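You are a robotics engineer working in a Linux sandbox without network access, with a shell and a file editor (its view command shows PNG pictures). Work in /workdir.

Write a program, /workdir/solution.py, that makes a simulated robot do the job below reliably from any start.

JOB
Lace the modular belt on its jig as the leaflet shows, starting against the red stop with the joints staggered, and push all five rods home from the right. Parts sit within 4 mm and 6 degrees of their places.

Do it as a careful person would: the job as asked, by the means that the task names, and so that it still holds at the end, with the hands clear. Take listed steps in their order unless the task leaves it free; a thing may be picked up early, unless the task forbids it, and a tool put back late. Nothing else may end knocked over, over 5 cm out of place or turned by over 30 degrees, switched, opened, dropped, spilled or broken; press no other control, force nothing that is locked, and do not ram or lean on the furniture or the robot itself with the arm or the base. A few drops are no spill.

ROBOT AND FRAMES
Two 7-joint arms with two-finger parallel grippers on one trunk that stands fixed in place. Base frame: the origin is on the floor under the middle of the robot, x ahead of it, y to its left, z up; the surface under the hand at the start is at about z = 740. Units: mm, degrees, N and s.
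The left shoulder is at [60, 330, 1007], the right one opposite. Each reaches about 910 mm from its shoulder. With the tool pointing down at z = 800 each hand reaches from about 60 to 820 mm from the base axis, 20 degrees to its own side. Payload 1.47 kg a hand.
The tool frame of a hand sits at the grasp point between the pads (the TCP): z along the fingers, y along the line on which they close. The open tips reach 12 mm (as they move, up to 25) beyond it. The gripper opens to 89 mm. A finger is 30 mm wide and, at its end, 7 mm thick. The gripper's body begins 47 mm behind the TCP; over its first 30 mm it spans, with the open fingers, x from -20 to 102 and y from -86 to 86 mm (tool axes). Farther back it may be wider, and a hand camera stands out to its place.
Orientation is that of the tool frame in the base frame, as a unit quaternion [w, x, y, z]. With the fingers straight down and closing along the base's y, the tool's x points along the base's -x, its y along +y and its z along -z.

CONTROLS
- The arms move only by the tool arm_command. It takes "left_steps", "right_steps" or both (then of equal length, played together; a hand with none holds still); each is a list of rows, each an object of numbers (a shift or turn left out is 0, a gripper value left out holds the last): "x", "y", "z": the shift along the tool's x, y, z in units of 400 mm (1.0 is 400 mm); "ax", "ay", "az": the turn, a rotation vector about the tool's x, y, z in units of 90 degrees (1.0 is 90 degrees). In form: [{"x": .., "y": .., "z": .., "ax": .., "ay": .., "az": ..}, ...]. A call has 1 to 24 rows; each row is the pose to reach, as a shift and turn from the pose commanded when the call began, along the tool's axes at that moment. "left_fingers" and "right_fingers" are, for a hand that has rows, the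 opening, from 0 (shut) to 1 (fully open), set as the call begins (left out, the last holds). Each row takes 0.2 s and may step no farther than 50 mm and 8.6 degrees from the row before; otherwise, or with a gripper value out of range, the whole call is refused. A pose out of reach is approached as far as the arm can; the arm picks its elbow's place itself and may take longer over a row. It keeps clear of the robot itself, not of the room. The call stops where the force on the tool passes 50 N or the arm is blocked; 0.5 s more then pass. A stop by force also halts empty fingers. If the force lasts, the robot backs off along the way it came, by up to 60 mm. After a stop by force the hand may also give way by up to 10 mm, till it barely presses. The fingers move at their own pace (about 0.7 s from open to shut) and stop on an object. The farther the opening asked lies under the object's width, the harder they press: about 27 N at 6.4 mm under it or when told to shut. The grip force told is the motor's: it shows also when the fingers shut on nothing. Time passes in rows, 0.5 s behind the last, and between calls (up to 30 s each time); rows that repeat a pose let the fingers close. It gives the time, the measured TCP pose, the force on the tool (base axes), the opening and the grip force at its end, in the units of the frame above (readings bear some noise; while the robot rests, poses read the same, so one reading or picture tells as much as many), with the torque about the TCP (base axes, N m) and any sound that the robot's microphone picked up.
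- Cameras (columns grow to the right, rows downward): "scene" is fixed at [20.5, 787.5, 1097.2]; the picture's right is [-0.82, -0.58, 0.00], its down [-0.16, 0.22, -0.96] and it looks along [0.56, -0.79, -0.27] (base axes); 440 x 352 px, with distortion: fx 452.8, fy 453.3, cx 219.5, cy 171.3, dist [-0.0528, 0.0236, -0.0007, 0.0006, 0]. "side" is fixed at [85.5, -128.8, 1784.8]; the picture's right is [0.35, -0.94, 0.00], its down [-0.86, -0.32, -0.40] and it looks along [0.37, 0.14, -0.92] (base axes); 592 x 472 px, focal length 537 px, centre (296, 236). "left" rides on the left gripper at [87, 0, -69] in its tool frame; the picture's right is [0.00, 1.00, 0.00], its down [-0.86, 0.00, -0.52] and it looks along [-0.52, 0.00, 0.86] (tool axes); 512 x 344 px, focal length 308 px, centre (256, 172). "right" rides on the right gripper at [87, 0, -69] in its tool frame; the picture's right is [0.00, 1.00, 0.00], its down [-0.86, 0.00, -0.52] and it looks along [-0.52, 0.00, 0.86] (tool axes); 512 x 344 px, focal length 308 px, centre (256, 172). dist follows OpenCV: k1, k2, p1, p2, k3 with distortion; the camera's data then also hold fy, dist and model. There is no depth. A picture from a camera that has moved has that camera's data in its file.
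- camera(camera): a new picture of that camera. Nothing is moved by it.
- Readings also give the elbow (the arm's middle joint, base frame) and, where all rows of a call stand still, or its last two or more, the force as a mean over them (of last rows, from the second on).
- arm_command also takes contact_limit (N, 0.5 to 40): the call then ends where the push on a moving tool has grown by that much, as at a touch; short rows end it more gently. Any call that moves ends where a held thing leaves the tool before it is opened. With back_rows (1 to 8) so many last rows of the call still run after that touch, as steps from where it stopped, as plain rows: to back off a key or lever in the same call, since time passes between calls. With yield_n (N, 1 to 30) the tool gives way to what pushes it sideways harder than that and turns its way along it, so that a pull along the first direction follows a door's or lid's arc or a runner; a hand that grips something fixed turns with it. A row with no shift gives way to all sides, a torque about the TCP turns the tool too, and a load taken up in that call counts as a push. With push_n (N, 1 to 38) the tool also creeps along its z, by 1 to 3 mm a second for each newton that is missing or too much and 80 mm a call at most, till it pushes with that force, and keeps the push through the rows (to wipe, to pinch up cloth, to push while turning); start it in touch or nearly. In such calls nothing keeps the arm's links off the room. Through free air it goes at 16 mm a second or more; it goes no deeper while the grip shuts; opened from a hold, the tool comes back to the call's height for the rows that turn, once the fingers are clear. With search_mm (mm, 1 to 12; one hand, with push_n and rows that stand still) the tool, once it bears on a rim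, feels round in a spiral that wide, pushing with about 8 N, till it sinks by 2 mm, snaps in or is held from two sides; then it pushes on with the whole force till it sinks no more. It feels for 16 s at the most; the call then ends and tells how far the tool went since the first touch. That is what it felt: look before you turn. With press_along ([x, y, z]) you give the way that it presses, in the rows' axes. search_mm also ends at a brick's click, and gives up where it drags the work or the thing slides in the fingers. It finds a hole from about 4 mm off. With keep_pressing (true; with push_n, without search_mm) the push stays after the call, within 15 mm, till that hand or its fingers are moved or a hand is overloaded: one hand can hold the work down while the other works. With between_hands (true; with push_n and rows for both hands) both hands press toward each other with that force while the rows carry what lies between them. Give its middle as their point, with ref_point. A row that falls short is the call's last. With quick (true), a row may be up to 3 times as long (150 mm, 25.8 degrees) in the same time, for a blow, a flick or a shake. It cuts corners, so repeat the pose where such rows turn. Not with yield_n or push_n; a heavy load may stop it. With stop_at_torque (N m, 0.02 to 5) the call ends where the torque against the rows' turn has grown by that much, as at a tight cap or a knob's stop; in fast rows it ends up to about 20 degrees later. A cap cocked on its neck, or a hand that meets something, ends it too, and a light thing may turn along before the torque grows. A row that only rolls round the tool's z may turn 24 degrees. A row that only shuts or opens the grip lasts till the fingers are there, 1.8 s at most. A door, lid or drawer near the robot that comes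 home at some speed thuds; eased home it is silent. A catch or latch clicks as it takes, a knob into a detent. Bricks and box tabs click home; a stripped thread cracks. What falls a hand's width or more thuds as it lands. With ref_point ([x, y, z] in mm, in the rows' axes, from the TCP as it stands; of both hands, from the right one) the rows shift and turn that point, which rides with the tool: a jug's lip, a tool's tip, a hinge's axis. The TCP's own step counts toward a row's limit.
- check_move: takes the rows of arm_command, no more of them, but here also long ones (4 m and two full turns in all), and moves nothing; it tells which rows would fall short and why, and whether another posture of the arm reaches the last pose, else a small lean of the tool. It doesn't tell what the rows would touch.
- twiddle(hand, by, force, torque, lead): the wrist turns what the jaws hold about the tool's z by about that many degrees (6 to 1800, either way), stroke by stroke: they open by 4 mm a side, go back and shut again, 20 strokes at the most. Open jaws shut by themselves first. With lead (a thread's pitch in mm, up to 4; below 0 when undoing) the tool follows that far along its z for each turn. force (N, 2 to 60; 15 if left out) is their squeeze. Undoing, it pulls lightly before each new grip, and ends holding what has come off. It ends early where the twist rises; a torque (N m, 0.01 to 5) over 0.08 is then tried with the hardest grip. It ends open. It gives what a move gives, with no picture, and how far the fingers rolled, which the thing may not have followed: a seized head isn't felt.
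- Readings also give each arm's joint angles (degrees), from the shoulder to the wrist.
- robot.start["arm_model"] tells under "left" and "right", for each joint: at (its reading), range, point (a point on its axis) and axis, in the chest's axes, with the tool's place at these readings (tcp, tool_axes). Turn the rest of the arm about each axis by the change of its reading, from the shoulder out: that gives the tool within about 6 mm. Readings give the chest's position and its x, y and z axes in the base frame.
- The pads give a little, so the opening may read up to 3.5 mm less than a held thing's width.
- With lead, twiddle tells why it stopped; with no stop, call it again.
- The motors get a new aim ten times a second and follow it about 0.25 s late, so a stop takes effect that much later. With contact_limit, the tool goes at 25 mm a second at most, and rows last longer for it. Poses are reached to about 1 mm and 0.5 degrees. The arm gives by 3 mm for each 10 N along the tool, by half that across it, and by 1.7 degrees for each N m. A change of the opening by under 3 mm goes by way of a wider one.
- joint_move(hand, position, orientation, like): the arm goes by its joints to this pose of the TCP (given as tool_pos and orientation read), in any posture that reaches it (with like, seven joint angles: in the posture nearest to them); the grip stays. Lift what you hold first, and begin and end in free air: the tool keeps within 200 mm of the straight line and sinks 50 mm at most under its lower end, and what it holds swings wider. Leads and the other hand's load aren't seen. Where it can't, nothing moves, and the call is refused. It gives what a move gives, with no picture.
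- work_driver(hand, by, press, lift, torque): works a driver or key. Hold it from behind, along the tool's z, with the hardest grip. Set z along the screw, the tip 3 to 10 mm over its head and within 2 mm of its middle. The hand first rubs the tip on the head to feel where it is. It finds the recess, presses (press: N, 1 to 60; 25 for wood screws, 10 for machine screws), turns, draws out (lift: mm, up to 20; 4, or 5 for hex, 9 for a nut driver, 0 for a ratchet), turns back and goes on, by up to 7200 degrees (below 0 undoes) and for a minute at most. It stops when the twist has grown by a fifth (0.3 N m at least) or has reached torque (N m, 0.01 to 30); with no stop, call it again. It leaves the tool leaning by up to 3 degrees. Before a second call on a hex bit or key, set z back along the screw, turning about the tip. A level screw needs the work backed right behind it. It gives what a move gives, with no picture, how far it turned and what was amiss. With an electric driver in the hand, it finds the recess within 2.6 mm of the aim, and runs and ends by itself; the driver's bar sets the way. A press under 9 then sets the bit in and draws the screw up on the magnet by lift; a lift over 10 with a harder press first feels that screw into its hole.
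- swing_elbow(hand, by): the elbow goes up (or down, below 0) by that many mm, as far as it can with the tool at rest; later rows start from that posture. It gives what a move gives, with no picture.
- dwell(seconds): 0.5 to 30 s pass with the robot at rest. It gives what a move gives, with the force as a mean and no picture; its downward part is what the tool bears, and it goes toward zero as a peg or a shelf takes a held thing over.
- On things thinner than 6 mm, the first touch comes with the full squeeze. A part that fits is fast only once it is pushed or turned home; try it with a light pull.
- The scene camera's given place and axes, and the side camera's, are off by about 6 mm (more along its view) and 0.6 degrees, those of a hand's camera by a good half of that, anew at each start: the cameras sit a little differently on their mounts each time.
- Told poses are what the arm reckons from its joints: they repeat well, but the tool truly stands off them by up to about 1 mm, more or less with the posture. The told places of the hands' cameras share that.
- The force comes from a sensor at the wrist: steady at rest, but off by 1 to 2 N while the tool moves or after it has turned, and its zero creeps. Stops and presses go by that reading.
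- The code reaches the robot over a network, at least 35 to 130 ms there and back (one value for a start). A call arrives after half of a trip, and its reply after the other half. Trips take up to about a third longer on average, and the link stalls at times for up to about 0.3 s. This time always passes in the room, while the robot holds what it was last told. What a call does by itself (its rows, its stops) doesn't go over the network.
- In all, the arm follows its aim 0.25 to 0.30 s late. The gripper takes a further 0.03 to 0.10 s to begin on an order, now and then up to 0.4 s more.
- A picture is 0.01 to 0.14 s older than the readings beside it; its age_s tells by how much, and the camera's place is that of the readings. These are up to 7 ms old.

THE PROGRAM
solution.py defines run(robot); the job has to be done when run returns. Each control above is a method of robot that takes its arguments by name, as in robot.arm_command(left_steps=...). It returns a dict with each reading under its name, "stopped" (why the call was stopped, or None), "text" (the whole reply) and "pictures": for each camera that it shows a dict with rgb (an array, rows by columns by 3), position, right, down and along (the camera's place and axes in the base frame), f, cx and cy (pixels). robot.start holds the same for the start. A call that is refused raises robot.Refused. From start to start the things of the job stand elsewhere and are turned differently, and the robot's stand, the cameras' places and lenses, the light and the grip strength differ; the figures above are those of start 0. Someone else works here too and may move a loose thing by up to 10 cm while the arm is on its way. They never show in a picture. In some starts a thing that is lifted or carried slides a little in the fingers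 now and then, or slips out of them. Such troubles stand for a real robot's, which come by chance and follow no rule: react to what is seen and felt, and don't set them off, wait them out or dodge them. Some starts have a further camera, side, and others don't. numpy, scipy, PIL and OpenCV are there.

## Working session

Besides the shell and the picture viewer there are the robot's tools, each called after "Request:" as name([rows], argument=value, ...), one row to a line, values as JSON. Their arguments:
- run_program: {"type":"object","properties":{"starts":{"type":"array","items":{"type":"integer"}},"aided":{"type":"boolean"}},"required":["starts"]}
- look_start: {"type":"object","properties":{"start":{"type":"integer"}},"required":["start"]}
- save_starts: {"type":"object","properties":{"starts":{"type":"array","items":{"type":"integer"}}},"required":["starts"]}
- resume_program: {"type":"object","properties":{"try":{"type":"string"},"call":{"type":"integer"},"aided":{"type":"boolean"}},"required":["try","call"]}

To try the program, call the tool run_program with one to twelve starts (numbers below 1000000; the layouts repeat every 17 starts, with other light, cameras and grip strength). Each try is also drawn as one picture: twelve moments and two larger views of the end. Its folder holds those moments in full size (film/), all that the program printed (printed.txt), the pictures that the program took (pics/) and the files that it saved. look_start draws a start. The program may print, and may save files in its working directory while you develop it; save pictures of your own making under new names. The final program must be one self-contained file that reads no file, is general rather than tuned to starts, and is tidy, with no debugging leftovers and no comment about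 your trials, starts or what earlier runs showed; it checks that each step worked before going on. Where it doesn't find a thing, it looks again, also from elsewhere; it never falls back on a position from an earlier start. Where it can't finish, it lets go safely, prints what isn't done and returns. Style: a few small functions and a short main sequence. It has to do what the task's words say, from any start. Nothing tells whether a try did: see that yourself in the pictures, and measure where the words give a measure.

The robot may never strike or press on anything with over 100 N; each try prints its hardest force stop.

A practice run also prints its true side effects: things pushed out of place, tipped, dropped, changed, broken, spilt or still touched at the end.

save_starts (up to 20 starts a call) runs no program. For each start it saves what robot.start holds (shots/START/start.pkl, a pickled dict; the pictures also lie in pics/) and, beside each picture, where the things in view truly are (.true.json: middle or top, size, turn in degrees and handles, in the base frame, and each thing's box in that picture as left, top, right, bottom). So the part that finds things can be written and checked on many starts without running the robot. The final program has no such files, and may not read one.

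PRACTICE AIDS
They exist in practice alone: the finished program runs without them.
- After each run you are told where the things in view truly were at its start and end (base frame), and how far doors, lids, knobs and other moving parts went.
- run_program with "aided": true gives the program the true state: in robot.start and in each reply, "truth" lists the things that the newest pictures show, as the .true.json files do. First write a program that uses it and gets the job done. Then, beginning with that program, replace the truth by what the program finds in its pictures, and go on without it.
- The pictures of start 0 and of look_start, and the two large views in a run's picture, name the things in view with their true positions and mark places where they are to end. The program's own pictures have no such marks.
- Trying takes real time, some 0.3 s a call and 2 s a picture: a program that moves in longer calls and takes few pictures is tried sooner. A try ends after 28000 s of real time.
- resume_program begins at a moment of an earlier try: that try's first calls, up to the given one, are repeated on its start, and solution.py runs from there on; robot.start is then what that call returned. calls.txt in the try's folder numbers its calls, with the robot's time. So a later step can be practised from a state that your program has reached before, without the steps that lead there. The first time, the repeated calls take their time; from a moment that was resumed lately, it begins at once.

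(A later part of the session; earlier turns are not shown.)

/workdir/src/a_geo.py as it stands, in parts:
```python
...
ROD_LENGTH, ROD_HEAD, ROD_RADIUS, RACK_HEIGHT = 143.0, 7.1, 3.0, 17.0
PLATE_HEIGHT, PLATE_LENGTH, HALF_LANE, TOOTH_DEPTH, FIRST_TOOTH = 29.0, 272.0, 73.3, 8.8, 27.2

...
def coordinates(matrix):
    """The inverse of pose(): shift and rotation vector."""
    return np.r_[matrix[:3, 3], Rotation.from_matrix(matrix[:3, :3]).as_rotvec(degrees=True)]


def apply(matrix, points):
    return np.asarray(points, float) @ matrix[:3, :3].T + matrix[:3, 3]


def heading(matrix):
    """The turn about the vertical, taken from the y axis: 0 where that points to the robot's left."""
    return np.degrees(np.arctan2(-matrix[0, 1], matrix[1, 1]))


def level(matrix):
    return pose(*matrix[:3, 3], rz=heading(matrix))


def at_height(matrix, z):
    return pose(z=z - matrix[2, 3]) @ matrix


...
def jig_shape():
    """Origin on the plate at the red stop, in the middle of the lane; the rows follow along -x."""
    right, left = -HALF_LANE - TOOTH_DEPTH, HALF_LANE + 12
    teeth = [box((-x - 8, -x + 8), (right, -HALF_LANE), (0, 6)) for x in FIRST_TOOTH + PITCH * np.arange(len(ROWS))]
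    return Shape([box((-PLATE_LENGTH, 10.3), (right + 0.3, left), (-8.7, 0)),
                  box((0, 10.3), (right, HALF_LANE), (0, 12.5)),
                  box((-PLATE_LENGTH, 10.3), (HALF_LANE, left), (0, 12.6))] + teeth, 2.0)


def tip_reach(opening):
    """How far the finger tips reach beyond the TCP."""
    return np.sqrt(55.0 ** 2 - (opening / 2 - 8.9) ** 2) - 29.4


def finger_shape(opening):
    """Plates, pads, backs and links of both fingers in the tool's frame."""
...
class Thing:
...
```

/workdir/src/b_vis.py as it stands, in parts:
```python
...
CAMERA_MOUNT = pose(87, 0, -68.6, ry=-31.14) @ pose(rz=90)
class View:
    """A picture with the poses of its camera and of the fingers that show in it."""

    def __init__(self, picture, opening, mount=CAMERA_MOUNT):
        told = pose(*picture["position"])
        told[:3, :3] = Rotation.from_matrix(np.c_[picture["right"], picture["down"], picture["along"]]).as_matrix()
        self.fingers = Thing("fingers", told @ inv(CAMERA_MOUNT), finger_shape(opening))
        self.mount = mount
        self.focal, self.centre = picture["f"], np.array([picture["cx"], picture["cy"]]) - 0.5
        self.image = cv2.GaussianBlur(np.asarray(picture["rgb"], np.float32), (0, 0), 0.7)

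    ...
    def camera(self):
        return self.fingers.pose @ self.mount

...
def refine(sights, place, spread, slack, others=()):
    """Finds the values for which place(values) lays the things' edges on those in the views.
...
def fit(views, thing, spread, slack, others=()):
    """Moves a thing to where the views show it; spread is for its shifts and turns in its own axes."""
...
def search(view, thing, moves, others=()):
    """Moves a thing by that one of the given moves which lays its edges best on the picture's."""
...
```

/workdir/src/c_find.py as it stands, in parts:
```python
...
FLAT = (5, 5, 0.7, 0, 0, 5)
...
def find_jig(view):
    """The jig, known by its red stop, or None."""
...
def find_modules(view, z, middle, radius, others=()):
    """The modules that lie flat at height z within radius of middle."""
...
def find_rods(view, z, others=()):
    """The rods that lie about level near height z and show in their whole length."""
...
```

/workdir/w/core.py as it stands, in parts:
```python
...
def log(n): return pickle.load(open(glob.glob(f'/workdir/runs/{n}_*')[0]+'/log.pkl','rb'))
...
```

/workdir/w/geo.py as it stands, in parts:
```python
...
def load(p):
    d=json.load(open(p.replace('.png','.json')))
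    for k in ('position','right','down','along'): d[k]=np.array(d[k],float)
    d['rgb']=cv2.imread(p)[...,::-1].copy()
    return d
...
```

```bash
cd /workdir/src; cat > d_hand.py <<'E'


# ---------------------------------------------------------------- the hands

WIDE_OPEN = 89.0


def tool_pose(where, turn, opening):
    """The tool pointing down, with the middle of its finger tips at the given pose."""
    return where @ pose(z=tip_reach(opening), rz=turn) @ pose(ry=180)


class Hand:
    def __init__(self, robot, name):
        self.robot, self.name, self.side = robot, name, 1 if name == "left" else -1
        self.mount = CAMERA_MOUNT
        self.bias = pose()  # from the told pose to the one that the pictures of the jig give
        self.read(robot.start)
        self.aim = self.told

    @property
    def pose(self):
        return self.bias @ self.told

    def read(self, reply):
        w, x, y, z = reply[self.name + "_orientation"]
        self.told = pose(*reply[self.name + "_tool_pos"], *Rotation.from_quat([x, y, z, w]).as_rotvec(degrees=True))
        self.force, self.opening = np.array(reply[self.name + "_force"]), reply[self.name + "_opening"]

    def command(self, rows, **options):
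        """Sends told poses as one call; returns whether it ran to its end."""
        steps = [coordinates(inv(self.aim) @ row) / [400, 400, 400, 90, 90, 90] for row in rows]
        options[self.name + "_steps"] = [dict(zip(("x", "y", "z", "ax", "ay", "az"), map(float, s))) for s in steps]
        reply = self.robot.arm_command(**options)
        self.read(reply)
        done = not reply["stopped"] and norm((self.told - rows[-1])[:3, 3]) < 6
        self.aim = rows[-1] if done else self.told
        return done

    def move(self, *targets, step=35, **options):
        """Goes through the targets in straight lines, step mm a row; returns whether it got there."""
        rows, last = [], self.aim
        for target in targets:
            change = coordinates(inv(self.bias @ last) @ target)
            count = int(max(norm(change[:3]) / step, norm(change[3:]) / 8)) + 1
            rows += [last @ pose(*change * (k + 1) / count) for k in range(count)]
            last = rows[-1]
        rows.append(last)
        return all(self.command(rows[i:i + 24], **options) for i in range(0, len(rows), 24))

    def settle(self, target, within=0.25, **options):
        """Goes to the target and takes out what the arm misses it by."""
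        for _ in range(4):
            if not self.move(target, **options):
                return False
            if norm((self.pose - target)[:3, 3]) < within:
                break
            self.aim = pose(*(self.told - self.aim)[:3, 3]) @ self.aim
        return True

    def grip(self, opening):
        self.command([self.aim] * 2, **{self.name + "_fingers": opening / WIDE_OPEN})

    def look(self):
        view = View(self.robot.camera(camera=self.name)["pictures"][self.name], self.opening, self.mount)
        self.told = view.fingers.pose
        view.fingers.pose = self.pose
        return view
E
cat > e_cal.py <<'E'


def calibrate(hand):
    """Finds how the camera sits on the hand, from its fingers and the jig; returns the jig."""
    view = None
    hand.move(tool_pose(pose(510, -20 - 25 * hand.side, 895), 90 * hand.side, WIDE_OPEN))
    view = hand.look()
    fingers = Thing("fingers", view.fingers.pose, view.fingers.shape)
    search(view, fingers, [pose(*shift) for shift in itertools.product(np.arange(-10.5, 11, 1.5), repeat=3)])
    hand.mount = view.mount = mount = inv(fingers.pose) @ view.camera
    jig = find_jig(view)
    start = jig.pose = level(jig.pose)
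    hand.move(tool_pose(start @ pose(-110, 0, 95), 180, WIDE_OPEN))
    views = [view, hand.look()]
    second = views[1].fingers.pose

    def place(values):
        hand.mount = views[0].mount = views[1].mount = mount @ pose(*values[:6])
        jig.pose = start @ pose(*values[6:9], rz=values[9])
        views[1].fingers.pose = second @ pose(*values[10:])

    sights = [(view, thing) for view in views for thing in (jig, view.fingers)]
    jig.match = refine(sights, place, (3, 3, 3, 0.4, 0.4, 0.4, 3, 3, 3, 1, 0.4, 0.4, 0.4, 0.04, 0.04, 0.04), 3)
    return jig
E
cat > dev.py <<'E'


import pickle, time, traceback
np.set_printoptions(precision=2, suppress=True, linewidth=200)
DEV = []
TRACE = open('trace.txt', 'w')
def say(*a):
    print(*[round(float(x), 2) if isinstance(x, float) else x for x in a], file=TRACE, flush=True)
class Spy:
    def __init__(s, robot):
        s.r = robot; s.start = robot.start; s.Refused = robot.Refused; s.n = 0; s.truth = None
    def __getattr__(s, k):
        def f(**a):
            r = getattr(s.r, k)(**a); s.n += 1; s.truth = r.get('truth')
            DEV.append((k, a, r))
            if k != 'camera':
                h = a.get('hand') or ('left' if 'left_steps' in a else 'right')
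                extra = [l for l in r['text'].split('\n') if not l.startswith(('left', 'right', 'chest', 'time'))]
                say(f'  #{s.n}', r.get('time'), h[0], r.get(h + '_tool_pos'), 'F', r.get(h + '_force'), 'o', r.get(h + '_opening'), r.get(h + '_grip_force'), *extra)
            else:
                say(f'  #{s.n} camera', a['camera'])
            return r
        return f
_run = run
def run(robot):
    try:
        _run(Spy(robot))
    finally:
        pickle.dump((robot.start, DEV), open('log.pkl', 'wb'))
E
cat > x1.py <<'E'


def run(robot):
    L,R=Hand(robot,'left'),Hand(robot,'right')
    R.move(tool_pose(pose(480,-330,960),-90,89))
    jig=calibrate(L);say('jig',coordinates(jig.pose),jig.match,'mount',coordinates(inv(CAMERA_MOUNT)@L.mount))
    robot.dwell(seconds=2);L.grip(11);a=L.told;L.look();say('told vs cam',coordinates(inv(a)@L.told))
    T=tool_pose(jig.pose@pose(-100,0,8),180,11)
    L.move(T)
    say('steps y')
    for k in (1,2,3,4,5,4,3,2,1,0): L.move(pose(y=.2*k)@T)
    say('slide x')
    for k in range(1,7): L.move(pose(x=3*k)@T,step=3)
    say('touch')
    L.move(pose(z=-14)@T,step=1,contact_limit=3);L.move(L.pose);L.move(T);say(T[:3,3])
    L.move(pose(z=60)@T)
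    for (x,y,row,ty) in ((477,156,0,24),(382,128,0,-48),(365,200,1,48),(545,312,1,-24)):
        L.grip(62)
        L.move(tool_pose(pose(x,y,815),90,62));v=L.look()
        m=min(find_modules(v,740,(x,y),120),key=lambda m:norm(m.pose[:2,3]-(x,y)));say(m.kind,coordinates(m.pose),m.match)
        G=tool_pose(at_height(m.pose,742),90,52)
        L.move(pose(z=35)@G);L.move(G,contact_limit=10);L.grip(0)
        L.move(pose(z=75)@G);hold=inv(G)@m.pose
        target=jig.pose@pose(-26.3-38*row,ty,0);stage=target@pose(-58,-np.sign(ty)*4,0)
        L.move(pose(z=46)@stage@inv(hold),pose(z=15)@stage@inv(hold));v=L.look();m.pose=L.pose@hold;fit([v],m,(1,3,2,3,3,1),3);say('held',coordinates(inv(hold)@inv(L.pose)@m.pose),m.match)
        hold=inv(L.pose)@m.pose
        L.move(pose(z=-3)@stage@inv(hold),step=2,contact_limit=3);L.grip(60);L.move(pose(z=45)@L.pose);L.grip(17)
        B=lambda P:tool_pose(P@pose(-29,-6,5),180,11)
        L.move(pose(z=40)@B(stage),pose(z=15)@B(stage));v=L.look();m.pose=stage;fit([v],m,FLAT,3);j=Thing('jig',jig.pose);fit([v],j,(.5,.5,.5,.05,.05,.05),2,[m])
        say('staged',coordinates(inv(stage)@m.pose),m.match,'jig',coordinates(inv(jig.pose)@j.pose),j.match)
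        L.settle(pose(z=11)@B(m.pose));L.move(B(m.pose),step=2,contact_limit=5);L.grip(0);v=L.look();fit([v],m,(1,1,1,1,1,1),2);say('gripped',coordinates(inv(stage)@m.pose),m.match)
        hold=inv(L.pose)@level(m.pose);tg=at_height(target,m.pose[2,3]+.3)
        L.move(tg@pose(-56)@inv(hold),step=4,contact_limit=6);L.settle(tg@pose(-17)@inv(hold),step=4,contact_limit=6)
        v=L.look();m.pose=L.pose@hold;fit([v],m,(1,1,1,1,1,1),2);say('entry',coordinates(inv(target)@m.pose),m.match)
        L.move(tg@inv(hold),step=2,contact_limit=6);L.grip(16);m.pose=L.pose@hold;L.move(pose(z=20)@L.pose,step=5)
        v=L.look();fit([v],m,(1,1,1,1,1,1),2);j=Thing('jig',jig.pose);fit([v],j,(.5,.5,.5,.05,.05,.05),2,[m]);say('laid',coordinates(inv(target)@m.pose),m.match,'jig',coordinates(inv(jig.pose)@j.pose),j.match)
        L.move(pose(z=30)@L.pose)
E
cat a_geo.py b_vis.py c_find.py d_hand.py e_cal.py x1.py dev.py > ../solution.py
```

```text
(no output)
```

Request:
run_program(starts=[0], aided=true)

```text
start 0: the program ran to its end; ended at 232 s after 158 calls; force stops 0; side effects: none; picture: runs/004_start0/film.png
truly, at the start (base frame, mm): long belt module middle [655.0, 327.0, 747.0], turned -52.0 degrees; short belt module middle [416.0, -411.0, 747.0], turned -97.0 degrees; short flight module middle [378.0, 293.0, 760.0], turned -79.0 degrees; long flight module middle [694.0, 129.0, 760.0], turned -75.0 degrees; long belt module middle [580.0, 159.0, 747.0], turned -118.0 degrees; short belt module middle [497.0, -157.0, 747.0], turned -92.0 degrees; short belt module middle [370.0, -209.0, 747.0], turned -80.0 degrees; long belt module middle [465.0, 286.0, 747.0], turned -84.0 degrees; long flight module middle [545.0, 312.0, 760.0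], turned -84.0 degrees; short flight module middle [365.0, 200.0, 760.0], turned -82.0 degrees; short belt module middle [382.0, 128.0, 747.0], turned -95.0 degrees; long belt module middle [477.0, 156.0, 747.0], turned -104.0 degrees; hinge rod middle [466.0, -321.0, 757.0], turned 180.0 degrees; hinge rod middle [506.0, -321.0, 757.0], turned 180.0 degrees; hinge rod middle [546.0, -321.0, 757.0], turned 180.0 degrees; hinge rod middle [586.0, -321.0, 757.0], turned 180.0 degrees
truly, at the end (base frame, mm): long belt module middle [655.0, 327.0, 747.0], turned -52.0 degrees; short belt module middle [416.0, -411.0, 747.0], turned -97.0 degrees; short flight module middle [378.0, 293.0, 760.0], turned -79.0 degrees; long flight module middle [694.0, 129.0, 760.0], turned -75.0 degrees; long belt module middle [580.0, 159.0, 747.0], turned -118.0 degrees; short belt module middle [497.0, -157.0, 747.0], turned -92.0 degrees; short belt module middle [370.0, -209.0, 747.0], turned -80.0 degrees; long belt module middle [465.0, 286.0, 747.0], turned -84.0 degrees; long flight module middle [572.0, -44.0, 790.0], turned -90.0 degrees; short flight module middle [572.0, 29.0, 790.0], turned -91.0 degrees; short belt module middle [610.0, -69.0, 777.0], turned -90.0 degrees; long belt module middle [610.0, 4.0, 777.0], turned -90.0 degrees; hinge rod middle [466.0, -321.0, 757.0], turned 180.0 degrees; hinge rod middle [506.0, -321.0, 757.0], turned 180.0 degrees; hinge rod middle [546.0, -321.0, 757.0], turned 180.0 degrees; hinge rod middle [586.0, -321.0, 757.0], turned 180.0 degrees
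```

```bash
cd /workdir; cat runs/004*/trace.txt | cut -c1-260
```

```text
  #1 3.2 r [479.8, -330.5, 972.7] F [3.2, 3.4, -1.7] o 88.8 0.0
  #2 6.5 l [510.3, -45.0, 907.9] F [0.5, -0.1, -0.3] o 88.8 0.1
  #3 camera left
  #4 10.6 l [525.7, -19.6, 876.8] F [0.4, -0.3, 0.2] o 88.8 0.1
  #5 camera left
jig [636.48 -19.77 768.52   0.     0.    -0.12] 0.87 mount [-0.33  2.48  3.1   0.13  0.05  0.17]
  #6 13.5 r [480.0, -330.5, 972.7] F [3.2, 3.7, -1.7] o 88.8 0.1
  #7 15.2 l [525.8, -19.5, 876.9] F [0.6, -0.5, 0.1] o 10.4 0.0
  #8 camera left
told vs cam [-0.68  0.52 -0.23 -0.14 -0.04  0.09]
  #9 16.9 l [536.6, -19.1, 802.0] F [0.2, -0.7, 0.5] o 10.4 0.1
steps y
  #10 17.9 l [536.6, -19.2, 802.3] F [0.3, -0.5, 0.5] o 10.4 0.0
  #11 19.0 l [536.6, -19.1, 802.3] F [0.6, -0.5, 0.5] o 10.4 0.0
  #12 20.1 l [536.6, -19.2, 802.3] F [0.6, -0.5, 0.3] o 10.4 0.1
  #13 21.1 l [536.6, -19.1, 802.3] F [0.6, -0.5, 0.5] o 10.4 0.0
  #14 22.2 l [536.6, -19.2, 802.3] F [0.7, -0.5, 0.5] o 10.4 0.0
  #15 23.3 l [536.6, -19.2, 802.3] F [0.6, -0.6, 0.4] o 10.4 0.0
  #16 24.3 l [536.6, -19.2, 802.3] F [0.5, -0.4, 0.6] o 10.4 0.1
  #17 25.4 l [536.6, -19.2, 802.3] F [0.7, -0.4, 0.4] o 10.4 0.1
  #18 26.5 l [536.6, -19.2, 802.3] F [0.6, -0.4, 0.3] o 10.4 0.0
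  #19 27.5 l [536.6, -19.2, 802.3] F [0.5, -0.5, 0.1] o 10.4 0.1
slide x
  #20 28.6 l [539.6, -19.9, 802.5] F [0.4, -0.2, 0.2] o 10.4 0.1
  #21 29.7 l [543.0, -19.5, 802.7] F [0.6, -0.7, 0.2] o 10.4 0.1
  #22 31.0 l [545.8, -19.8, 802.7] F [0.2, -0.6, 0.2] o 10.4 0.1
  #23 32.0 l [548.4, -19.4, 802.6] F [0.0, -0.4, 0.4] o 10.4 0.0
  #24 33.1 l [551.0, -20.1, 802.8] F [0.3, -0.4, 0.1] o 10.4 0.0
  #25 34.4 l [554.8, -19.2, 802.7] F [0.3, -0.4, -0.2] o 10.4 0.1
touch
  #26 38.3 l [543.8, -19.2, 795.3] F [0.5, 0.1, 1.2] o 10.8 0.1 stopped in row 16 (left hand): the force on the tool changed by as much as was asked; the commanded pose now lies on the row's line, as far along as the tool got
  #27 39.5 l [544.2, -19.2, 795.4] F [0.4, -0.2, 0.5] o 10.4 0.0
  #28 40.6 l [537.1, -19.6, 801.6] F [0.2, -0.3, 0.5] o 10.4 0.0
[536.48 -19.57 802.02]
  #29 41.9 l [537.4, -19.5, 861.2] F [0.1, 0.1, 0.5] o 10.4 0.0
  #30 43.4 l [537.4, -19.5, 860.8] F [0.1, 0.0, 0.3] o 61.6 0.1
  #31 46.6 l [478.2, 155.4, 835.7] F [-0.1, -0.1, 0.0] o 61.6 0.1
  #32 camera left
long belt [475.71 156.16 739.44   0.     0.   -13.76] 0.98
  #33 49.2 l [477.2, 156.2, 799.3] F [-0.1, -0.1, 0.0] o 61.6 0.0
  #34 51.5 l [476.6, 155.8, 764.1] F [0.1, 0.1, 0.2] o 61.6 0.1
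  #35 53.3 l [476.5, 155.8, 764.0] F [0.4, 0.2, 0.1] o 52.0 26.9
  #36 54.8 l [477.2, 156.0, 838.8] F [0.1, 0.3, -0.2] o 52.0 26.5
  #37 56.9 l [553.0, -0.5, 807.8] F [0.5, 0.1, 0.1] o 52.0 26.8
  #38 camera left
held [ 0.02  1.02  1.04 -0.04 -0.01  0.1 ] 0.97
  #39 59.6 l [553.7, -0.7, 793.9] F [0.2, 0.2, 0.1] o 52.0 27.2 stopped in row 10 (left hand): the force on the tool changed by as much as was asked; the commanded pose now lies on the row's line, as far along as the tool got
  #40 60.9 l [553.6, -0.7, 793.9] F [0.2, 0.5, -0.3] o 60.1 0.0
  #41 62.2 l [552.8, -1.0, 839.3] F [-0.1, 0.4, -0.4] o 60.1 0.1
  #42 63.7 l [552.8, -1.1, 839.2] F [-0.1, 0.5, -0.2] o 16.8 0.0
  #43 67.2 l [522.3, -5.0, 813.9] F [0.1, 0.4, -0.3] o 16.8 0.2
  #44 camera left
staged [ 0.55 -0.82  1.62  0.    0.   -0.09] 0.93 jig [-0.03 -0.21  0.97 -0.    0.01  0.01] 0.76
  #45 68.5 l [523.6, -6.4, 812.1] F [0.2, 0.0, -0.3] o 16.8 0.0
  #46 69.6 l [523.4, -6.4, 810.7] F [0.3, 0.2, -0.2] o 16.8 0.0
  #47 70.6 l [523.2, -6.3, 811.5] F [0.3, -0.1, -0.1] o 16.8 0.0
  #48 71.7 l [524.8, -6.5, 811.9] F [0.1, 0.1, 0.1] o 16.8 0.1
  #49 73.8 l [523.6, -6.2, 801.1] F [0.2, -0.3, -0.5] o 16.8 0.1
  #50 75.0 l [523.5, -6.2, 801.1] F [0.4, 0.0, -0.4] o 10.8 26.6
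  #51 camera left
gripped [ 0.53 -1.23  1.49  0.15 -0.01 -0.07] 0.93
  #52 76.5 l [523.6, -1.8, 802.0] F [-0.5, 0.2, 0.1] o 10.8 26.8
  #53 79.4 l [562.5, -1.2, 802.0] F [0.3, 0.2, -0.1] o 10.8 26.9
  #54 80.5 l [563.0, -2.1, 801.9] F [0.0, 0.0, -0.6] o 10.8 27.0
  #55 81.6 l [562.6, -1.2, 802.0] F [-0.1, 0.1, 0.0] o 10.8 26.7
  #56 82.6 l [563.7, -1.4, 801.6] F [0.0, -0.2, 0.3] o 10.8 26.9
  #57 camera left
entry [-16.99  -0.8    2.2   -0.01  -0.11  -0.1 ] 0.93
  #58 85.5 l [579.9, -1.8, 801.5] F [0.1, 0.2, -0.3] o 10.8 27.1
  #59 86.8 l [579.8, -1.6, 801.5] F [0.0, 0.2, -0.3] o 16.4 0.0
  #60 88.5 l [579.9, -1.3, 821.8] F [0.6, -0.1, -0.4] o 16.4 0.0
  #61 camera left
laid [-1.11 -0.64  1.2   0.28 -0.12 -0.19] 0.88 jig [ 0.4   0.07  0.5  -0.02  0.04  0.01] 0.82
  #62 89.8 l [579.0, -2.3, 852.4] F [0.5, 0.0, -0.4] o 16.4 0.1
  #63 91.5 l [579.0, -2.2, 852.2] F [0.5, 0.0, -0.5] o 62.0 0.0
  #64 94.8 l [381.6, 128.0, 835.5] F [0.1, 0.3, -0.4] o 62.0 0.1
  #65 camera left
short belt [381.69 128.44 739.46   0.     0.    -5.34] 1.0
  #66 98.0 l [381.6, 128.8, 799.0] F [-0.1, 0.4, -0.2] o 62.0 0.0
  #67 100.3 l [381.9, 128.7, 764.0] F [-0.2, 0.0, -0.1] o 62.0 0.0
  #68 102.1 l [381.8, 128.7, 764.0] F [0.0, -0.1, -0.3] o 52.0 26.8
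  #69 103.6 l [381.9, 128.6, 839.4] F [-0.1, -0.3, -0.5] o 52.0 26.8
  #70 106.3 l [551.9, -63.8, 808.9] F [-0.1, 0.0, -0.1] o 52.0 26.9
  #71 camera left
held [-0.04  0.71  0.86  0.24  0.49  0.15] 0.9
  #72 109.2 l [551.9, -64.1, 794.2] F [0.2, 0.1, 0.5] o 52.0 26.9 stopped in row 10 (left hand): the force on the tool changed by as much as was asked; the commanded pose now lies on the row's line, as far along as the tool got
  #73 110.5 l [551.9, -64.1, 794.2] F [-0.1, -0.1, -0.1] o 60.1 0.0
  #74 111.8 l [552.5, -64.1, 839.0] F [0.0, -0.1, -0.2] o 60.1 0.0
  #75 113.3 l [552.2, -64.0, 839.0] F [0.4, 0.3, -0.3] o 17.2 0.1
  #76 116.8 l [522.6, -70.0, 813.9] F [0.0, 0.4, 0.1] o 17.2 0.0
  #77 camera left
staged [-1.4  -0.82  1.17  0.    0.   -0.52] 0.92 jig [-0.02 -0.08  0.52  0.    0.01 -0.  ] 0.78
  #78 118.0 l [521.7, -70.6, 810.8] F [-0.1, 0.1, 0.0] o 17.2 0.0
  #79 119.1 l [521.1, -70.0, 811.8] F [0.6, 0.2, -0.1] o 17.2 0.1
  #80 120.2 l [520.8, -70.1, 810.5] F [0.5, 0.0, -0.5] o 17.2 0.1
  #81 121.2 l [522.4, -70.0, 811.5] F [0.0, 0.0, -0.3] o 17.2 0.0
  #82 123.3 l [521.2, -70.3, 800.5] F [0.0, 0.0, 0.1] o 17.2 0.1
  #83 124.6 l [521.3, -70.2, 800.4] F [0.1, -0.1, 0.1] o 11.2 27.3
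  #84 camera left
gripped [-1.29 -1.42  1.36  0.04  0.15  0.14] 0.94
  #85 126.1 l [523.8, -73.8, 801.1] F [0.1, 0.1, 0.3] o 11.2 26.2
  #86 129.0 l [557.5, -74.1, 800.8] F [-0.3, 0.2, -0.2] o 11.2 26.8 stopped in row 11 (left hand): the force on the tool changed by as much as was asked; the commanded pose now lies on the row's line, as far along as the tool got
  #87 camera left
entry [-23.17  -1.04   1.55   0.17   0.25   0.69] 0.92
  #88 130.5 l [557.6, -74.3, 800.7] F [-0.9, 0.3, 0.2] o 11.2 27.1 stopped in row 3 (left hand): the force on the tool changed by as much as was asked; the commanded pose now lies on the row's line, as far along as the tool got
  #89 131.8 l [557.6, -74.3, 800.7] F [0.2, -0.1, 0.2] o 16.4 0.0
  #90 133.6 l [557.8, -74.4, 821.0] F [0.0, 0.1, 0.4] o 16.4 0.0
  #91 camera left
laid [-23.13  -1.03   1.22   0.31   0.09   0.84] 0.91 jig [ 0.11 -0.1   0.37  0.    0.01 -0.  ] 0.85
  #92 134.9 l [557.4, -74.6, 851.9] F [0.2, -0.3, 0.2] o 16.4 0.0
  #93 136.4 l [557.4, -74.4, 851.5] F [0.4, -0.4, 0.1] o 62.0 0.1
  #94 139.7 l [366.1, 201.2, 836.0] F [-0.2, -0.2, 0.7] o 62.0 0.0
  #95 camera left
short flight [363.72 199.57 739.75   0.     0.     7.56] 0.9
  #96 142.1 l [365.3, 200.7, 799.5] F [0.0, -0.1, 0.4] o 62.0 0.0
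  #97 144.4 l [364.9, 200.0, 764.4] F [-0.1, 0.1, 0.2] o 62.0 0.1
  #98 145.8 l [364.8, 200.1, 764.5] F [-0.1, 0.1, 0.0] o 52.0 26.9
  #99 147.3 l [365.0, 200.4, 839.5] F [0.0, -0.1, -0.3] o 52.0 26.9
  #100 149.8 l [514.8, 24.5, 808.5] F [0.3, 0.3, -0.4] o 52.0 27.0
  #101 camera left
held [ 0.04 -0.33  0.23  0.18 -0.13 -0.03] 0.86
  #102 152.7 l [514.9, 24.7, 794.8] F [0.0, -0.1, 0.2] o 52.0 27.2 stopped in row 10 (left hand): the force on the tool changed by as much as was asked; the commanded pose now lies on the row's line, as far along as the tool got
  #103 154.1 l [514.8, 24.7, 794.8] F [-0.1, -0.3, -0.1] o 60.1 0.0
  #104 155.4 l [514.6, 25.5, 839.5] F [0.2, -0.1, -0.3] o 60.1 0.0
  #105 156.9 l [514.6, 25.5, 839.4] F [0.3, -0.1, -0.3] o 16.8 0.2
  #106 160.3 l [485.2, 19.4, 814.2] F [-0.4, 0.1, 0.0] o 16.8 0.0
  #107 camera left
staged [-0.39 -0.91  1.27  0.    0.   -0.55] 0.8 jig [ 0.12 -0.21  0.67 -0.01  0.02  0.02] 0.74
  #108 161.6 l [484.6, 18.6, 810.9] F [-0.1, -0.6, -0.4] o 16.8 0.0
  #109 162.7 l [484.9, 17.7, 810.9] F [-0.1, -0.2, -0.1] o 16.8 0.1
  #110 163.8 l [485.2, 17.8, 812.2] F [0.0, -0.1, 0.1] o 16.8 0.1
  #111 164.9 l [484.9, 17.6, 810.8] F [-0.1, -0.3, 0.0] o 16.8 0.0
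  #112 166.9 l [484.9, 18.3, 800.8] F [-0.4, 0.2, 0.0] o 16.8 0.0
  #113 168.2 l [484.9, 18.2, 800.8] F [-0.3, 0.1, 0.0] o 11.2 27.1
  #114 camera left
gripped [-0.52 -1.48  1.73  0.07  0.66 -0.28] 0.87
  #115 169.7 l [485.9, 23.2, 801.8] F [0.3, -0.1, -0.1] o 11.2 27.0
  #116 172.6 l [525.1, 23.0, 801.6] F [-0.3, -0.1, -0.2] o 11.2 27.1
  #117 173.6 l [525.6, 22.3, 801.7] F [0.3, 0.3, -0.1] o 11.2 26.7
  #118 174.7 l [525.5, 22.3, 801.7] F [0.1, 0.0, -0.1] o 11.2 26.8
  #119 175.8 l [525.0, 23.0, 801.5] F [-0.2, -0.3, -0.4] o 11.2 26.5
  #120 camera left
entry [-18.4   -0.13   2.63  -0.09   0.72   0.21] 0.87
  #121 178.6 l [542.3, 22.7, 801.0] F [-0.6, 0.0, 0.4] o 11.2 27.1
  #122 180.1 l [542.3, 22.5, 801.2] F [-0.2, 0.4, 0.4] o 16.4 0.0
  #123 181.8 l [542.3, 22.3, 821.1] F [-0.4, 0.2, 0.3] o 16.4 0.0
  #124 camera left
laid [-0.52  0.07  1.72 -0.03  0.18 -0.55] 0.68 jig [ 0.06 -0.29  0.86 -0.01  0.02  0.02] 0.79
  #125 183.1 l [540.8, 21.7, 850.9] F [0.0, 0.0, 0.5] o 16.4 0.2
  #126 184.6 l [541.0, 21.8, 850.8] F [0.0, 0.1, 0.1] o 62.4 0.1
  #127 187.8 l [543.5, 312.2, 835.3] F [-0.2, 0.3, 0.3] o 62.4 0.1
  #128 camera left
long flight [543.43 311.77 739.71   0.     0.     5.56] 0.93
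  #129 190.4 l [542.1, 311.6, 798.6] F [-0.2, 0.5, 0.7] o 62.4 0.0
  #130 192.7 l [541.7, 311.2, 763.8] F [0.1, -0.1, -0.7] o 62.4 0.1
  #131 194.2 l [541.6, 311.2, 764.0] F [0.0, -0.1, -0.5] o 52.0 27.0
  #132 195.6 l [541.9, 312.1, 838.9] F [-0.3, -0.4, -0.7] o 52.0 26.4
  #133 198.9 l [513.7, -39.7, 808.2] F [0.0, -0.2, -0.7] o 52.0 26.4
  #134 camera left
held [ 0.05  0.93  0.85  0.08 -0.25 -0.28] 0.9
  #135 201.8 l [514.3, -40.9, 794.1] F [0.1, 0.2, 0.3] o 52.0 27.0 stopped in row 10 (left hand): the force on the tool changed by as much as was asked; the commanded pose now lies on the row's line, as far along as the tool got
  #136 203.1 l [514.3, -40.8, 794.0] F [0.4, 0.4, 0.0] o 60.1 0.1
  #137 204.3 l [514.5, -40.7, 839.1] F [0.1, -0.1, 0.0] o 60.1 0.1
  #138 205.8 l [514.6, -40.6, 839.0] F [0.1, -0.1, -0.4] o 16.8 0.1
  #139 209.3 l [485.2, -45.4, 814.3] F [0.2, -0.4, 0.2] o 16.8 0.1
  #140 camera left
staged [-0.95 -1.09  1.52  0.    0.    0.03] 0.84 jig [ 0.01 -0.41  0.43 -0.    0.02  0.01] 0.9
  #141 210.6 l [484.2, -46.1, 811.7] F [0.4, -0.1, 0.5] o 16.8 0.0
  #142 211.7 l [484.2, -46.1, 811.7] F [0.3, -0.3, 0.4] o 16.8 0.0
  #143 212.8 l [483.8, -47.5, 811.6] F [0.3, 0.1, 0.3] o 16.8 0.0
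  #144 213.8 l [484.6, -47.0, 811.4] F [0.1, 0.1, -0.2] o 16.8 0.1
  #145 215.9 l [484.6, -46.1, 800.2] F [0.1, -0.3, 0.0] o 16.8 0.1
  #146 217.2 l [484.6, -46.1, 800.3] F [0.0, 0.1, 0.2] o 10.8 27.0
  #147 camera left
gripped [-1.03 -1.38  1.62 -0.06  0.31  0.28] 0.85
  #148 218.5 l [486.4, -48.5, 800.1] F [0.2, 0.0, 0.0] o 10.8 26.5
  #149 221.3 l [525.7, -48.7, 800.5] F [-0.1, -0.2, 0.1] o 10.8 27.3
  #150 222.4 l [525.0, -49.2, 801.2] F [-0.1, 0.4, 0.0] o 10.8 26.7
  #151 223.5 l [525.0, -49.3, 801.3] F [0.0, 0.5, 0.1] o 10.8 27.0
  #152 224.5 l [525.5, -49.8, 800.9] F [-0.1, 0.6, 0.1] o 10.8 27.2
  #153 camera left
entry [-17.87  -0.88   2.08   0.02   0.23   0.29] 0.81
  #154 227.4 l [542.4, -49.4, 800.5] F [0.4, -0.1, 0.0] o 10.8 27.0
  #155 228.7 l [542.8, -49.0, 800.7] F [0.2, -0.4, -0.1] o 16.4 0.1
  #156 230.3 l [543.6, -48.5, 820.6] F [0.2, -0.3, -0.3] o 16.4 0.0
  #157 camera left
laid [-1.23 -0.52  1.61  0.08 -0.01  0.2 ] 0.68 jig [-0.15 -0.33  0.42 -0.    0.01 -0.  ] 0.79
  #158 231.7 l [543.1, -48.9, 850.6] F [-0.2, -0.2, -0.3] o 16.4 0.0
```

```bash
cd /workdir/w; cat > t2.py <<'E'
from core import *
st,D=log('004')
def P(r,h='left'):
    w,x,y,z=r[h+'_orientation'];return pose(*r[h+'_tool_pos'],*Rotation.from_quat([x,y,z,w]).as_rotvec(degrees=True))
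aim=P(st)
for n,(k,a,r) in enumerate(D,1):
    if k=='arm_command' and 'left_steps' in a:
        s=a['left_steps'][-1];aim=aim@pose(*(np.array([s[q] for q in('x','y','z','ax','ay','az')])*[400,400,400,90,90,90]));t=P(r)
        if r['stopped']: aim=t
        if n<26: print(n,'told-aim',(t-aim)[:3,3],r['left_joint angles'])
    if k=='camera':
        c=View(r['pictures']['left'],50).fingers.pose
        print(n,'cam-told',(c-t)[:3,3],coordinates(c@inv(t))[3:],'cam-aim',(c-aim)[:3,3],round(heading(c)))
A=np.array([pickle.load(open(f'../shots/{i}/start.pkl','rb'))['arm_model'][h]['at'] for i in range(17) for h in('left','right')])
q=np.arange(.03,.3,.000005);s=np.array([abs(np.exp(2j*np.pi*A/x).mean()) for x in q]);print(q[np.argsort(-s)[:4]].tolist(),np.sort(s)[-4:])
for i in range(5):
    s=pickle.load(open(f'../shots/{i}/start.pkl','rb'))
    for h in('left','right'): print(coordinates(inv(P(s,h))@View(s['pictures'][h],50).fingers.pose),np.array(s['arm_model'][h]['tcp'])+[0,0,1007]-P(s,h)[:3,3])
E
python3 t2.py
```

```text
2 told-aim [ 0.3  -0.    0.38] [46.4, 25.2, -8.0, 93.6, 4.1, 61.4, -52.9]
3 cam-told [-0.79 -0.48  0.72] [-0.16  0.02 -0.15] cam-aim [-0.49 -0.48  1.09] 90
4 told-aim [-0.71  0.13  0.38] [56.3, 28.4, -23.2, 96.3, 12.7, 58.1, 28.9]
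5 cam-told [-0.58 -0.47  0.33] [-0.13  0.04 -0.06] cam-aim [-1.29 -0.33  0.72] -180
7 told-aim [-0.61  0.23  0.48] [56.3, 28.4, -23.2, 96.3, 12.7, 58.1, 28.9]
8 cam-told [-0.68 -0.52  0.23] [-0.14  0.04 -0.09] cam-aim [-1.29 -0.29  0.72] -180
9 told-aim [ 0.12  0.47 -0.02] [54.8, 36.3, -22.0, 97.3, 17.0, 49.6, 25.5]
10 told-aim [0.12 0.17 0.28] [54.8, 36.3, -22.0, 97.4, 17.0, 49.6, 25.5]
11 told-aim [0.12 0.07 0.28] [54.8, 36.3, -22.0, 97.4, 17.0, 49.6, 25.5]
12 told-aim [ 0.12 -0.23  0.28] [54.8, 36.3, -22.0, 97.4, 17.0, 49.6, 25.5]
13 told-aim [ 0.12 -0.33  0.28] [54.8, 36.3, -22.0, 97.4, 17.0, 49.6, 25.5]
14 told-aim [ 0.12 -0.63  0.28] [54.8, 36.3, -22.0, 97.4, 17.0, 49.6, 25.5]
15 told-aim [ 0.12 -0.43  0.28] [54.8, 36.3, -22.0, 97.4, 17.0, 49.6, 25.5]
16 told-aim [ 0.12 -0.23  0.28] [54.8, 36.3, -22.0, 97.4, 17.0, 49.6, 25.5]
17 told-aim [ 0.12 -0.03  0.28] [54.8, 36.3, -22.0, 97.4, 17.0, 49.6, 25.5]
18 told-aim [0.12 0.17 0.28] [54.8, 36.3, -22.0, 97.4, 17.0, 49.6, 25.5]
19 told-aim [0.12 0.37 0.28] [54.8, 36.3, -22.0, 97.4, 17.0, 49.6, 25.5]
20 told-aim [ 0.12 -0.33  0.48] [54.5, 36.7, -22.0, 96.6, 17.1, 49.9, 25.4]
21 told-aim [0.52 0.07 0.68] [54.1, 37.2, -21.9, 95.8, 17.1, 50.2, 25.3]
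22 told-aim [ 0.32 -0.23  0.68] [53.8, 37.6, -21.8, 95.0, 17.2, 50.6, 25.2]
23 told-aim [-0.08  0.17  0.58] [53.5, 38.0, -21.8, 94.4, 17.2, 50.8, 25.0]
24 told-aim [-0.48 -0.53  0.78] [53.2, 38.4, -21.7, 93.7, 17.2, 51.1, 24.9]
25 told-aim [0.32 0.37 0.68] [52.8, 38.9, -21.6, 92.9, 17.3, 51.4, 24.7]
32 cam-told [-0.76 -0.45 -0.09] [-0.04  0.11  0.05] cam-aim [ 0.44 -1.05 -0.35] 90
38 cam-told [-0.39 -0.38  0.18] [-0.07  0.15 -0.1 ] cam-aim [ 0.39 -1.28 -0.98] 90
44 cam-told [-0.67 -0.67  0.55] [-0.08  0.11 -0.09] cam-aim [-1.58 -0.13  0.43] 180
51 cam-told [-1.04 -0.53  0.41] [-0.12  0.09  0.03] cam-aim [-1.3  -0.78  0.49] 180
57 cam-told [-0.76 -0.94  0.63] [-0.08 -0.01 -0.01] cam-aim [-0.77 -0.71  0.52] 180
61 cam-told [-0.85 -0.55  0.12] [-0.09  0.1  -0.  ] cam-aim [-0.76 -0.02  0.32] 180
65 cam-told [-0.33 -0.29  0.19] [-0.07  0.14  0.04] cam-aim [-0.74 -0.06 -0.38] 90
71 cam-told [-0.65 -0.6   0.18] [-0.17  0.07  0.03] cam-aim [-0.85 -0.57  0.04] 89
77 cam-told [-1.   -0.8   0.61] [-0.17 -0.01 -0.1 ] cam-aim [-1.48 -1.26  0.49] -180
84 cam-told [-1.01 -0.85  0.42] [-0.06 -0.   -0.02] cam-aim [-1.84 -1.31  0.47] 180
87 cam-told [-0.93 -0.89  0.21] [-0.15  0.07 -0.02] cam-aim [-0.93 -0.89  0.21] 180
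91 cam-told [-0.84 -0.77  0.27] [-0.08  0.13 -0.07] cam-aim [-0.64 -0.87  0.57] 180
95 cam-told [-0.47 -0.41  0.34] [-0.09  0.1   0.09] cam-aim [0.63 0.79 0.38] 89
101 cam-told [-0.49 -0.44  0.23] [-0.11  0.03  0.02] cam-aim [ 0.05 -0.42  0.08] 89
107 cam-told [-0.75 -0.94  0.17] [-0.02  0.04 -0.09] cam-aim [-0.81 -0.08  0.35] -180
114 cam-told [-1.09 -0.91  0.38] [-0.07  0.11 -0.03] cam-aim [-0.63 -0.57  0.53] 180
120 cam-told [-1.01 -0.63  0.52] [-0.09  0.12 -0.04] cam-aim [-0.93 -0.13  0.71] 180
124 cam-told [-1.07 -0.72  0.  ] [-0.13  0.05 -0.05] cam-aim [-0.99 -0.42  0.1 ] 180
128 cam-told [-1.18 -0.7  -0.02] [-0.08  0.02 -0.09] cam-aim [-2.6   0.   -0.49] 90
134 cam-told [-0.27 -0.04  0.17] [-0.04  0.06  0.03] cam-aim [-0.63  0.28 -0.13] 90
140 cam-told [-1.06 -0.71  0.36] [-0.07  0.07 -0.13] cam-aim [-0.99 -0.64  0.64] 180
147 cam-told [-1.2  -0.69  0.39] [-0.06  0.02 -0.01] cam-aim [-0.67 -0.66  0.39] 180
153 cam-told [-0.96 -0.61  0.26] [-0.06  0.07 -0.11] cam-aim [-1.24 -0.61  0.46] -180
157 cam-told [-1.17 -0.77  0.23] [-0.07  0.02 -0.05] cam-aim [-0.65 -0.27  0.33] 180
[0.17646000000004483, 0.17646500000004484, 0.17645500000004485, 0.17647000000004484] [0.2 0.2 0.2 0.2]
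[ 0.58 -0.87 -0.37  0.13  0.04  0.03] [-0.1  0.1  0.2]
[-0.56 -1.28  0.15  0.12  0.04 -0.  ] [ 0.1 -0.1  0.3]
[ 0.01 -0.55 -0.29  0.02  0.01 -0.05] [-0.2  0.2  0. ]
[-0.85  0.04  0.33  0.04  0.07 -0.04] [-0.1  0.3 -0.1]
[-0.04  0.83 -0.07  0.04  0.1  -0.01] [-0.2  0.1  0.1]
[0.62 0.27 0.12 0.02 0.13 0.07] [-0.1  0.   0.2]
[-0.04  0.83 -0.35  0.09 -0.03  0.02] [0.1 0.  0.1]
[ 0.66 -0.24  0.22  0.09 -0.   -0.09] [0.  0.2 0.2]
[ 0.08  0.62 -0.5   0.02 -0.05  0.02] [0.1 0.2 0. ]
[ 0.51 -0.17 -0.02  0.02 -0.08 -0.06] [-0.1  0.2  0. ]
```

```bash
cd /workdir/src; python3 - <<'E'
s=open('a_geo.py').read()
s=s.replace("= 29.0, 272.0","= 30.0, 272.0").replace("(0, 6)) for x","(0, 5.1)) for x").replace("(-8.7, 0)","(-9.5, 0)").replace("(0, 12.5)","(0, 11.8)").replace("(0, 12.6)","(0, 11.9)")
open('a_geo.py','w').write(s)
s=open('b_vis.py').read()
a=s.index('    def __init__(self, picture');b=s.index('        self.mount = mount')
s=s[:a]+'''    def __init__(self, picture, tool, opening, mount):
        self.fingers = Thing("fingers", tool, finger_shape(opening))
'''+s[b:]
open('b_vis.py','w').write(s)
s=open('d_hand.py').read()
a=s.index('        view = View(')
s=s[:a]+'''        return View(self.robot.camera(camera=self.name)["pictures"][self.name], self.pose, self.opening, self.mount)
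'''
open('d_hand.py','w').write(s)
E
cat > x2.py <<'E'


def run(robot):
    L,R=Hand(robot,'left'),Hand(robot,'right')
    T=L.aim.copy();E=lambda tag:say(tag,(L.told-L.aim)[:3,3],coordinates(L.told@inv(L.aim))[3:],(L.told-T)[:3,3])
    for k in range(1,11): L.command([pose(y=.3*k)@T]);E('a')
    for k in (0,0,1,2,3,4,5): L.command([pose(-15,.2*k)@T]*2+[pose(y=.2*k)@T]*2);E('b')
    for k in (0,0,1,2,3,4,5): L.command([pose(-2,-2+.2*k)@T]*2+[pose(y=.2*k)@T]*2);E('c')
    for k in (0,0,1,2,3,4,5): L.command([pose(x,.2*k)@T for x in(-4,-4,-3,-2,-1,0,0)],contact_limit=6);E('d')
    L.move(tool_pose(pose(480,200,900),90,17))
    jig=calibrate(R);say('jig',coordinates(jig.pose),jig.match,'mount',coordinates(inv(CAMERA_MOUNT)@R.mount))
    R.move(tool_pose(pose(540,-320,860),-90,89));v=R.look();rods=find_rods(v,757);say([(coordinates(r.pose),r.match) for r in rods])
    rod=min(rods,key=lambda r:abs(r.pose[0,3]-586));R.grip(18)
    G=tool_pose(level(rod.pose)@pose(0,68,-6),-90,6)
    R.move(pose(z=20)@G);R.move(G,contact_limit=6);R.grip(0);v=R.look();fit([v],rod,(2,2,1,1,0,1),2);say('gripped',coordinates(inv(R.pose@inv(G)@rod.pose)@rod.pose),coordinates(rod.pose),rod.match)
    hold=inv(R.pose)@rod.pose
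    home=jig.pose@pose(-26.3-19-1,-72,7)
    R.move(pose(z=45)@G,home@pose(0,-147,20)@inv(hold));R.move(home@pose(0,-147,0)@inv(hold),contact_limit=6)
    def see(tag):
        v=R.look();rod.pose=R.pose@hold;fit([v],rod,(1,2,1,2,0,1),2);j=Thing('jig',jig.pose);fit([v],j,(1,1,1,.05,.05,.05),2,[rod]);say(tag,coordinates(inv(R.pose@hold)@rod.pose),'tip',apply(inv(home)@rod.pose,[0,143,0]),rod.match,'jig',coordinates(inv(jig.pose)@j.pose),j.match)
    see('before')
    for y in (-138,-126,-112,-98): R.move(home@pose(0,y,0)@inv(hold),step=3,contact_limit=8)
    see('in')
    R.grip(18);R.move(home@pose(0,-98-98,0)@inv(hold));R.look();R.grip(0)
    for y in (-70,-40,-15,-5,0,3,6): 
        if not R.move(tool_pose(home@pose(0,y-ROD_HEAD-16,-5),-90,0),step=4,contact_limit=15): break
    R.move(R.pose@pose(-5,0,0),R.pose@pose(-5,0,-25),R.pose@pose(40,0,-45));R.look();R.grip(89);R.look()
E
cat a_geo.py b_vis.py c_find.py d_hand.py e_cal.py x2.py dev.py > ../solution.py
```

```text
(no output)
```

Request:
resume_program(try="004_start0", call=158, aided=true)

```text
start 0: the program ran to its end; ended at 328 s after 66 calls; force stops 0; side effects: none; picture: runs/005_start0/film.png
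truly, at the start (base frame, mm): long belt module middle [655.0, 327.0, 747.0], turned -52.0 degrees; short belt module middle [416.0, -411.0, 747.0], turned -97.0 degrees; short flight module middle [378.0, 293.0, 760.0], turned -79.0 degrees; long flight module middle [694.0, 129.0, 760.0], turned -75.0 degrees; long belt module middle [580.0, 159.0, 747.0], turned -118.0 degrees; short belt module middle [497.0, -157.0, 747.0], turned -92.0 degrees; short belt module middle [370.0, -209.0, 747.0], turned -80.0 degrees; long belt module middle [465.0, 286.0, 747.0], turned -84.0 degrees; long flight module middle [545.0, 312.0, 760.0], turned -84.0 degrees; short flight module middle [365.0, 200.0, 760.0], turned -82.0 degrees; short belt module middle [382.0, 128.0, 747.0], turned -95.0 degrees; long belt module middle [477.0, 156.0, 747.0], turned -104.0 degrees; hinge rod middle [466.0, -321.0, 757.0], turned 180.0 degrees; hinge rod middle [506.0, -321.0, 757.0], turned 180.0 degrees; hinge rod middle [546.0, -321.0, 757.0], turned 180.0 degrees; hinge rod middle [586.0, -321.0, 757.0], turned 180.0 degrees
truly, at the end (base frame, mm): long belt module middle [655.0, 327.0, 747.0], turned -52.0 degrees; short belt module middle [416.0, -411.0, 747.0], turned -97.0 degrees; short flight module middle [378.0, 293.0, 760.0], turned -79.0 degrees; long flight module middle [694.0, 129.0, 760.0], turned -75.0 degrees; long belt module middle [580.0, 159.0, 747.0], turned -118.0 degrees; short belt module middle [497.0, -157.0, 747.0], turned -92.0 degrees; short belt module middle [370.0, -209.0, 747.0], turned -80.0 degrees; long belt module middle [465.0, 286.0, 747.0], turned -84.0 degrees; long flight module middle [571.0, -43.0, 790.0], turned -90.0 degrees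; short flight module middle [572.0, 29.0, 790.0], turned -90.0 degrees; short belt module middle [610.0, -67.0, 777.0], turned -90.0 degrees; long belt module middle [610.0, 5.0, 777.0], turned -91.0 degrees; hinge rod middle [466.0, -321.0, 757.0], turned 180.0 degrees; hinge rod middle [506.0, -321.0, 757.0], turned 180.0 degrees; hinge rod middle [546.0, -321.0, 757.0], turned 180.0 degrees; hinge rod middle [590.0, -23.0, 777.0], turned 180.0 degrees
```

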